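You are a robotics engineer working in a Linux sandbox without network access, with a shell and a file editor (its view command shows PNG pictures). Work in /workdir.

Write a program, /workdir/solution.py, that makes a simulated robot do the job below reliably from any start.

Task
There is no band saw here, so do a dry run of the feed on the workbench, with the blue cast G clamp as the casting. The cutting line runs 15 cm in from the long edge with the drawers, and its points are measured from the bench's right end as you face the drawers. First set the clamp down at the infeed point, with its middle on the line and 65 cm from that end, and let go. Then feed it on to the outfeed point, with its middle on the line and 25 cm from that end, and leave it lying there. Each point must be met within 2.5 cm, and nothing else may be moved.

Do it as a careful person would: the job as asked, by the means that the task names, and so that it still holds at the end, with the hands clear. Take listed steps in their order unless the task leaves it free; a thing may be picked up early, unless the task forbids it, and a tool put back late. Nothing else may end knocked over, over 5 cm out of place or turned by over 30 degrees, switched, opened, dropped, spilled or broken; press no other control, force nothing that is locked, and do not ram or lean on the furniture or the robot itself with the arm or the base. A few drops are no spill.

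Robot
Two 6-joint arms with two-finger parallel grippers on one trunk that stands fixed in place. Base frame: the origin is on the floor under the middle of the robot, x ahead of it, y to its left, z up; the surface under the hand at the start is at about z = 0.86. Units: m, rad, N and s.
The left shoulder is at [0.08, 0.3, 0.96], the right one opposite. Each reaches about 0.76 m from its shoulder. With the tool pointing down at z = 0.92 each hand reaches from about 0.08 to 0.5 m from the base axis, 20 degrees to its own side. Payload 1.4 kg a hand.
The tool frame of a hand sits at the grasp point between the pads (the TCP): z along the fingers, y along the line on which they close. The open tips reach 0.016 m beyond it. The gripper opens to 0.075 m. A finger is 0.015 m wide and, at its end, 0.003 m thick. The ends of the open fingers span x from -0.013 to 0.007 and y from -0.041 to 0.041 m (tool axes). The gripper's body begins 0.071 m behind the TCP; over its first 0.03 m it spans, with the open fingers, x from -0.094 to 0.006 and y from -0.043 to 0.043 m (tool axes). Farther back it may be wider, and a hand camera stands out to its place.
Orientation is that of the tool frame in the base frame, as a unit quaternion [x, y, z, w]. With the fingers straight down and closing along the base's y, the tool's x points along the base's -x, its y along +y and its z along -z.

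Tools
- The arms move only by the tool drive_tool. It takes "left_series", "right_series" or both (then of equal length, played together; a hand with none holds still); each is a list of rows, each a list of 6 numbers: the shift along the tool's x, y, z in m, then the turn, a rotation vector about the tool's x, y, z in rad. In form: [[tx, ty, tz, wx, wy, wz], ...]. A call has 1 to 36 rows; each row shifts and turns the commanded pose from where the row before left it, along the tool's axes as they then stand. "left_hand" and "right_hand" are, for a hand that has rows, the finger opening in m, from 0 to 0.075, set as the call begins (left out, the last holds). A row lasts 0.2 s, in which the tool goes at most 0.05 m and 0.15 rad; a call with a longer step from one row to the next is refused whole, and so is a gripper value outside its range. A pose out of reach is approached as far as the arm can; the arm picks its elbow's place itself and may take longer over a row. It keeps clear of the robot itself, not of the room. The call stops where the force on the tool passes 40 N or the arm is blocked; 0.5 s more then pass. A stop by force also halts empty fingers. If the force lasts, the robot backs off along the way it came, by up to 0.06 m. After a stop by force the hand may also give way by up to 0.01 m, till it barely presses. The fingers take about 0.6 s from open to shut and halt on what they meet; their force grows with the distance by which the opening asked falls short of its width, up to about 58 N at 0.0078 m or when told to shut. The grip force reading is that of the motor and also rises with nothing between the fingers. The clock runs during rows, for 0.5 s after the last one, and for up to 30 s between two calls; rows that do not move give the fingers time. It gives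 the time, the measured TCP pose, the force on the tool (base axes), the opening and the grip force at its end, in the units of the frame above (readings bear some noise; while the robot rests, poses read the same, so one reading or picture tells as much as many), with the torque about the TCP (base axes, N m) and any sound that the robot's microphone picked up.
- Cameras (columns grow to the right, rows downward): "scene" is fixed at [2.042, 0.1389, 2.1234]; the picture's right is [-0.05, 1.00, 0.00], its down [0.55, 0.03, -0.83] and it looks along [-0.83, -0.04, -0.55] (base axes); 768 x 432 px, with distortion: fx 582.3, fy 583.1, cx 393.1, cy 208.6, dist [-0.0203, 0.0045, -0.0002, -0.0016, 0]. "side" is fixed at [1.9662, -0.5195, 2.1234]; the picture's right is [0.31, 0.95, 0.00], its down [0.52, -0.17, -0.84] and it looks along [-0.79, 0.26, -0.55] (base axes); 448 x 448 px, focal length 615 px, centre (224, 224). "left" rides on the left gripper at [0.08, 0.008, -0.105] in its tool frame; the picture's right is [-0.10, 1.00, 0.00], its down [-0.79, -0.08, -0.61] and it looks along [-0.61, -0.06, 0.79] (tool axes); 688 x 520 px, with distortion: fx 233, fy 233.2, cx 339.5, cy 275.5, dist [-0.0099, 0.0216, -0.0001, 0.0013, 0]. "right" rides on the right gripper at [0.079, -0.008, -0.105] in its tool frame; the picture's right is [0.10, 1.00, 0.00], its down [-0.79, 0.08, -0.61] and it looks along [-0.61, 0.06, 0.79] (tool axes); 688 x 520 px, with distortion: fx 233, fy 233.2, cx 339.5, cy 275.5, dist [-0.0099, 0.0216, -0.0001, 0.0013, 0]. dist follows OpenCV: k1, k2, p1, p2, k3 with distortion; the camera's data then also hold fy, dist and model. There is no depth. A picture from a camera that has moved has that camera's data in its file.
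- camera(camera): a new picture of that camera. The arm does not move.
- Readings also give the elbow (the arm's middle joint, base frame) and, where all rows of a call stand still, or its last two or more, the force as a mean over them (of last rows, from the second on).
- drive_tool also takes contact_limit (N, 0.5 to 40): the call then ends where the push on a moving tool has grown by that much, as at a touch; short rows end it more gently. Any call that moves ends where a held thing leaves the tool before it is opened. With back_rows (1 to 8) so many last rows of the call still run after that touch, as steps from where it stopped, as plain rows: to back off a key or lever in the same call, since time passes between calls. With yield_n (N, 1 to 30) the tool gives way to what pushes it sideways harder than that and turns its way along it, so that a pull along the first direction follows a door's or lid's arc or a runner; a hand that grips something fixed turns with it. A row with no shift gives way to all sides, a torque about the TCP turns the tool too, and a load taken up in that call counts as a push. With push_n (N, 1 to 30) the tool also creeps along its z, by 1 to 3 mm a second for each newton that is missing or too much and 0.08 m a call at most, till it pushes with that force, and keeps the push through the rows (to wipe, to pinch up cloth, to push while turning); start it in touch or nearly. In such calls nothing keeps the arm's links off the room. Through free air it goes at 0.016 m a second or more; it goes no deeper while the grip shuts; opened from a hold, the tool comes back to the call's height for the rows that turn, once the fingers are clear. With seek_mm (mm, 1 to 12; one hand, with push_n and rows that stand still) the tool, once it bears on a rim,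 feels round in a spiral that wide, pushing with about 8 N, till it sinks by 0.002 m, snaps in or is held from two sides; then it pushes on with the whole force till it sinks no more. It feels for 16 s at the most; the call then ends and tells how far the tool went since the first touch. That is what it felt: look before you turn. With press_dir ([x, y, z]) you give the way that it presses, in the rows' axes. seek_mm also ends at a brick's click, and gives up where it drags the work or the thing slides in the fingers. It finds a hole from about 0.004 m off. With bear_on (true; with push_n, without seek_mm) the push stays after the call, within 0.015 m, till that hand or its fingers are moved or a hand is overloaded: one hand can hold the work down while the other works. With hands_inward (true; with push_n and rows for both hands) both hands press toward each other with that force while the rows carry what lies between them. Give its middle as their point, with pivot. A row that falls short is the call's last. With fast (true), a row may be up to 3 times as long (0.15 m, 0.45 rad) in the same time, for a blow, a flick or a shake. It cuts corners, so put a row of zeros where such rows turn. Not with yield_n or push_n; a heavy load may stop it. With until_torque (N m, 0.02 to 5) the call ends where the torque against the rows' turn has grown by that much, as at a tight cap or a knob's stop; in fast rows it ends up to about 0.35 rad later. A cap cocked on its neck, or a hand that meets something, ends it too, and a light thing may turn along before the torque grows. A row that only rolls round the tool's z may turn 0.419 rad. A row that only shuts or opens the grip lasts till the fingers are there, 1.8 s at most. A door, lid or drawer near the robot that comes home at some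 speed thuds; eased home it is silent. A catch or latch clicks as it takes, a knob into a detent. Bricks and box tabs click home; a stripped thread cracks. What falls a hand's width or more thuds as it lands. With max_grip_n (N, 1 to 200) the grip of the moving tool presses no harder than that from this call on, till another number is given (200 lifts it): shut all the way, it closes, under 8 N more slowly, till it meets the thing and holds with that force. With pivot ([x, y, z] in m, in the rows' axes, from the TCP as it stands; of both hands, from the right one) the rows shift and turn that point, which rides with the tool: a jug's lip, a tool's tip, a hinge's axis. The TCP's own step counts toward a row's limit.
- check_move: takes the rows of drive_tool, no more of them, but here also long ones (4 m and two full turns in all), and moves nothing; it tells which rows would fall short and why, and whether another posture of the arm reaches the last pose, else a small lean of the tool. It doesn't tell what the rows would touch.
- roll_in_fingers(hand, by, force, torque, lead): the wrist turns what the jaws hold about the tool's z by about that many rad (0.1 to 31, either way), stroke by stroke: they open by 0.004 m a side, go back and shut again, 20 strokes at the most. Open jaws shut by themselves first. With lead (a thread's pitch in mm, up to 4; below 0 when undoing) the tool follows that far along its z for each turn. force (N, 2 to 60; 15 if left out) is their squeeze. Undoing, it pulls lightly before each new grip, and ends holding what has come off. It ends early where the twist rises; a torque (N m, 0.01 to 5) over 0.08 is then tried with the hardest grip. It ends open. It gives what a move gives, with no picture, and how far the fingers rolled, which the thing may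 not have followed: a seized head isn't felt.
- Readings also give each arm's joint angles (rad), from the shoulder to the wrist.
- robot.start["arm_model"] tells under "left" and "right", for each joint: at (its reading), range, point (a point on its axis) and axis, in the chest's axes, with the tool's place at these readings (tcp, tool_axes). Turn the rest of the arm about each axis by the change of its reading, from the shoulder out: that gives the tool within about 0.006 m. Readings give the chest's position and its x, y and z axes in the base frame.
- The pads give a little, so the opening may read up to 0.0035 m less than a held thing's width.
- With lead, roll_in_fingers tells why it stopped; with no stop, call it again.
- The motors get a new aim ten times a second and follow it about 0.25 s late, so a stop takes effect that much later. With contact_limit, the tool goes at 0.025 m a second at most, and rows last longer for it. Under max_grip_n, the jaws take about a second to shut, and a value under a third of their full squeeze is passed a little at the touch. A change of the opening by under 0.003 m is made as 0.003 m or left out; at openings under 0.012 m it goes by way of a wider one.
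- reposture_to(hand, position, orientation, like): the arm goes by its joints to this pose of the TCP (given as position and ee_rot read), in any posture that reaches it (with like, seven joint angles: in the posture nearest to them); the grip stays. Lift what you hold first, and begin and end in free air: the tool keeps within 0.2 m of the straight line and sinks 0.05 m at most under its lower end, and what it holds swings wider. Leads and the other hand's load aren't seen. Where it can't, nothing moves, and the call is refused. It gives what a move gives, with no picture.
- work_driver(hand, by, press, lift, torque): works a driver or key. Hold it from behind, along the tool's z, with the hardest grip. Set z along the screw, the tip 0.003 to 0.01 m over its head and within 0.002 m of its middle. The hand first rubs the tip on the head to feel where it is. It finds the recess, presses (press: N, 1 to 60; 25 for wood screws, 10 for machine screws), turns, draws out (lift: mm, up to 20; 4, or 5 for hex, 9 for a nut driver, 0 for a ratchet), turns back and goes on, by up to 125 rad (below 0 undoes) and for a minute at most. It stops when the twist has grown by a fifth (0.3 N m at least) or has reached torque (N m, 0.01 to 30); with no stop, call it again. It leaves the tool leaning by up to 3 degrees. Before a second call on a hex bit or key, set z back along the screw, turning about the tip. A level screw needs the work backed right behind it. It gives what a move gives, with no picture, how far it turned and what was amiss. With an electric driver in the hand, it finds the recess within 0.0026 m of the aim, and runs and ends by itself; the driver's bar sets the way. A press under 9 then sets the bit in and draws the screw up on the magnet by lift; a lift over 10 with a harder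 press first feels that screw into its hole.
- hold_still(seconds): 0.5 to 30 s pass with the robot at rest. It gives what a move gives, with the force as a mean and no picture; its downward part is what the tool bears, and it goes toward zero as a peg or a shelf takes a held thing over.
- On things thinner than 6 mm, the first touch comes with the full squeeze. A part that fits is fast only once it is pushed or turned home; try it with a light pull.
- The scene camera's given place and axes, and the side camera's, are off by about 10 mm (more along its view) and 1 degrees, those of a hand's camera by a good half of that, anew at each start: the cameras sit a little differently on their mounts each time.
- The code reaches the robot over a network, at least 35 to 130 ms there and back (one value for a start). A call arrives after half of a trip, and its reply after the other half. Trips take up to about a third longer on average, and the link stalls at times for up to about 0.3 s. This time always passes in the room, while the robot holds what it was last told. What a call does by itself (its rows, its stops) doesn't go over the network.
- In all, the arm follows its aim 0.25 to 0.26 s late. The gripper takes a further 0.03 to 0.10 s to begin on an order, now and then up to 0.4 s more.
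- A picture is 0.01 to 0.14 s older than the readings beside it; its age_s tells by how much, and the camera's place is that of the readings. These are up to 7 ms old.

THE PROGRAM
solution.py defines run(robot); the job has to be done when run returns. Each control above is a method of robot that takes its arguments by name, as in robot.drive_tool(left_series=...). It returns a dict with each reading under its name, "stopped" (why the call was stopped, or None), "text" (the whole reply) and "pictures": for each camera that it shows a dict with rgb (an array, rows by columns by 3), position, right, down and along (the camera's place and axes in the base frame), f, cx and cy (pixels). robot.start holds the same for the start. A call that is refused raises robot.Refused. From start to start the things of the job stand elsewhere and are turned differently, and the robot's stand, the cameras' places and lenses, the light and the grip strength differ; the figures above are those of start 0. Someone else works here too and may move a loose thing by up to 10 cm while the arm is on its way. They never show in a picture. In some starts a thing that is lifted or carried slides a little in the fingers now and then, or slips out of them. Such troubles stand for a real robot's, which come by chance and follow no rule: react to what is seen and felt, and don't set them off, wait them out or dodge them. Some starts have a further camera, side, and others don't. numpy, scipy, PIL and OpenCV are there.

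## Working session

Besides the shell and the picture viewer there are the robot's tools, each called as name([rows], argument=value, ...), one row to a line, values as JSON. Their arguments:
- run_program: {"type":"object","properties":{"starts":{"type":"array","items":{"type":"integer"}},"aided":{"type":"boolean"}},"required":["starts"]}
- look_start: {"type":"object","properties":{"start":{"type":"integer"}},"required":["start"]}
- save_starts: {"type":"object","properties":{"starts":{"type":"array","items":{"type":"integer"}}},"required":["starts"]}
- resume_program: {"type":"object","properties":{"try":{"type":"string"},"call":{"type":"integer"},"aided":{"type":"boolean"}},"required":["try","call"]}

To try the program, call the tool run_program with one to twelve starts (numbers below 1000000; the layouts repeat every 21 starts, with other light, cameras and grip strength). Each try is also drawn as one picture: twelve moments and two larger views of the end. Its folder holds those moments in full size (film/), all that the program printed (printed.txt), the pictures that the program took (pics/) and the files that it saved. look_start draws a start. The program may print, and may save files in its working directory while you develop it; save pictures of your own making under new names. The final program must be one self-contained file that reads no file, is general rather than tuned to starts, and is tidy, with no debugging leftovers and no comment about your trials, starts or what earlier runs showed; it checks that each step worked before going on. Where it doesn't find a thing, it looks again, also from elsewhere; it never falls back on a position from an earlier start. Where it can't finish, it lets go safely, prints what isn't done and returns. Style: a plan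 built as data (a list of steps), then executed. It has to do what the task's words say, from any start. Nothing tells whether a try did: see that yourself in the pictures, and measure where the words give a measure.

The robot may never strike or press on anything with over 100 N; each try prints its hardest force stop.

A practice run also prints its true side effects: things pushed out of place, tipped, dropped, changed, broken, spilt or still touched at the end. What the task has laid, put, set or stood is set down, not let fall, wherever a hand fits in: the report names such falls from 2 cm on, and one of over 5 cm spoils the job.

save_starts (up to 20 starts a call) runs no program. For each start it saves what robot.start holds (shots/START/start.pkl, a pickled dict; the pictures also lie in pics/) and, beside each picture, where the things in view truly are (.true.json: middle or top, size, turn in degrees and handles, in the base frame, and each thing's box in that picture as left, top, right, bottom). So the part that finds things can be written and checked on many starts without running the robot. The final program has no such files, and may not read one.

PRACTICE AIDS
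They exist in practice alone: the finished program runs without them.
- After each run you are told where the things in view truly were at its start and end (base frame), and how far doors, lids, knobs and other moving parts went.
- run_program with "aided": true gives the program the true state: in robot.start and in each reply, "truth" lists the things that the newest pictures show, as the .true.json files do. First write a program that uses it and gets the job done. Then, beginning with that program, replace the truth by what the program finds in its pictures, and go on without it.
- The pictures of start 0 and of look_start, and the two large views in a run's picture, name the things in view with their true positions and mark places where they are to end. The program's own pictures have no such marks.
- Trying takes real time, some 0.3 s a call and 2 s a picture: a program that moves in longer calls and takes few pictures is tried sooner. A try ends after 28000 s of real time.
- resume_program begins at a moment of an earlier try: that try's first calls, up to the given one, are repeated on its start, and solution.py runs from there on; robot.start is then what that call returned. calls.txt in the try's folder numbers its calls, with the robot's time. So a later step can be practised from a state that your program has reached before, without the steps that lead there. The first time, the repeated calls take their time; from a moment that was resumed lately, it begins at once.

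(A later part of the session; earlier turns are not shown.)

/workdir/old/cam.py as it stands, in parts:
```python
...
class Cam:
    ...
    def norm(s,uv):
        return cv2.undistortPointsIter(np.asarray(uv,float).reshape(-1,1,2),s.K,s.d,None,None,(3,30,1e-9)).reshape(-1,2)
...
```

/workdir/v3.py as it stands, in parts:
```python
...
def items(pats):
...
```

```bash
cd /workdir && python3 - <<'E'
import numpy as np
D={224:((.513,-.174),(.685,.46)),225:((.559,-.175),(.735,.46)),226:((.51,-.132),(.685,.51)),227:((.561,-.132),(.735,.51)),228:((.461,-.224),(.635,.41)),229:((.558,-.124),(.735,.51)),230:((.511,-.177),(.685,.46)),231:((.464,-.135),(.635,.51)),232:((.563,-.134),(.735,.51)),242:((.511,-.186),(.685,.46)),263:((.51,-.178),(.685,.46)),284:((.509,-.178),(.685,.46))}
print({s:round(1000*np.linalg.norm(np.array(r)-(0.325,0.89)+(0.15,0.25)-c)) for s,(c,r) in D.items()})
E
echo slips; grep -c "left the tool\|slipped" runs/02[12]_*/printed.txt | grep -v ":0"
echo moved; grep -c "not where it was" runs/02[12]_*/printed.txt | grep -v ":0"
cmp solution.py old/final_v2.py && cmp solution.py runs/022_start284/solution.py && echo same; grep -n "#" solution.py
```

```text
{224: 7, 225: 5, 226: 2, 227: 2, 228: 6, 229: 6, 230: 3, 231: 6, 232: 5, 242: 6, 263: 2, 284: 2}
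slips
runs/021_start214/printed.txt:1
runs/021_start216/printed.txt:2
runs/022_start226/printed.txt:1
runs/022_start231/printed.txt:1
moved
runs/021_start215/printed.txt:1
runs/021_start217/printed.txt:1
runs/021_start218/printed.txt:1
runs/022_start224/printed.txt:1
runs/022_start226/printed.txt:1
runs/022_start231/printed.txt:1
runs/022_start242/printed.txt:1
runs/022_start284/printed.txt:1
same
20:CLOSE_ENOUGH, TOO_FAR = 0.012, 0.02  # Both leave room for errors of sight within the 25 mm allowed.
21:LIFT = 0.045  # As told to the arm, whose soft joints sag under the clamp.
34:FULL_STRETCH = (0, 0, 0.3, 0.17, 0, 0)  # This near the ends of their ranges, the elbow and the wrist cease to follow.
35:HANDING_OVER = 300  # The strain of a grasp that a change of hands is worth.
36:UNSEEN, SEEN = 0.05, 0.015  # The doubt of the bench's place.
37:CLOSE_DOUBT = (0.02, 0.02, 0.012, 0.08, 0.08, 0.2)  # Of the clamp's place and turn, in a close look.
39:# The clamp's frame has its origin in its middle; x points to its back and y to the tommy bar.
43:# Hand, position in the bench frame and attitude from which the bench is looked over.
52:# The outer and inner edge of a finger as its camera sees them, from the pad's face, in the tool frame.
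63:# ---------------------------------------------------------------- geometry
163:# ---------------------------------------------------------------- seeing the gripper
194:# ---------------------------------------------------------------- seeing the bench
203:    # For its brightness, the wood has a warmer colour than the floor, in the sun as in the shade.
271:    # Across the bench, the edge and the seams form a comb; only the edge tells one plank from the next.
285:    # Along it, the end is the strongest line across the first planks at which the wood ceases.
295:    # All lines together then give the pose, from the marks within a few pixels of them.
308:# ---------------------------------------------------------------- seeing the clamp
328:# Boxes round the screw and the tommy bar, whose steel may mirror the blue of the sky.
427:# ---------------------------------------------------------------- moving
442:        self.spare = 0.02  # The reach kept in reserve, which grows whenever the arm falls short.
570:# ---------------------------------------------------------------- the job
579:        # Until the bench is seen, it is sought with its edge under the hands and the two points either side.
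```

View /workdir/runs/022_start226/film.png

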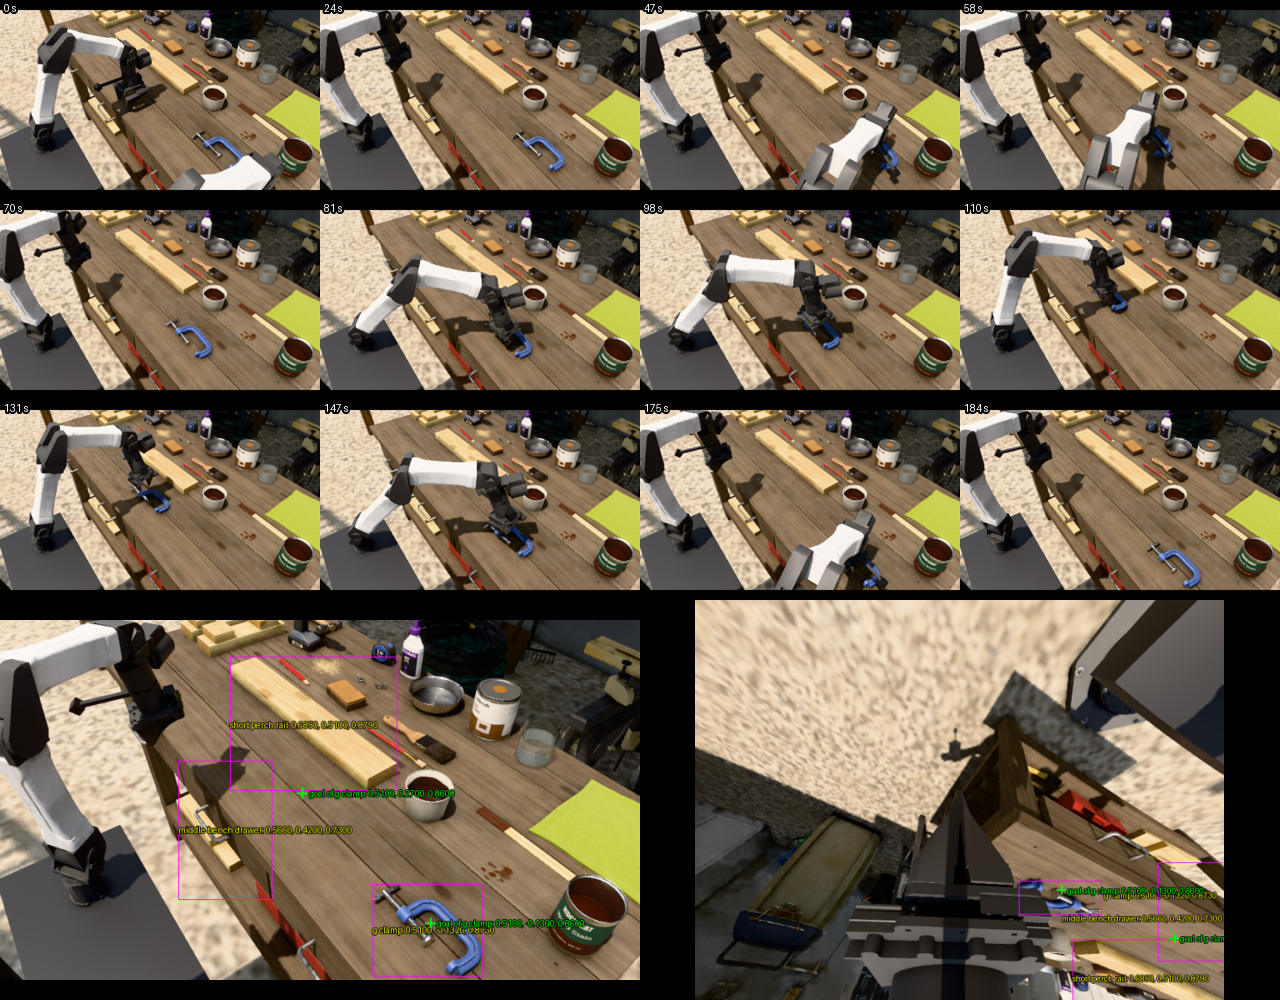

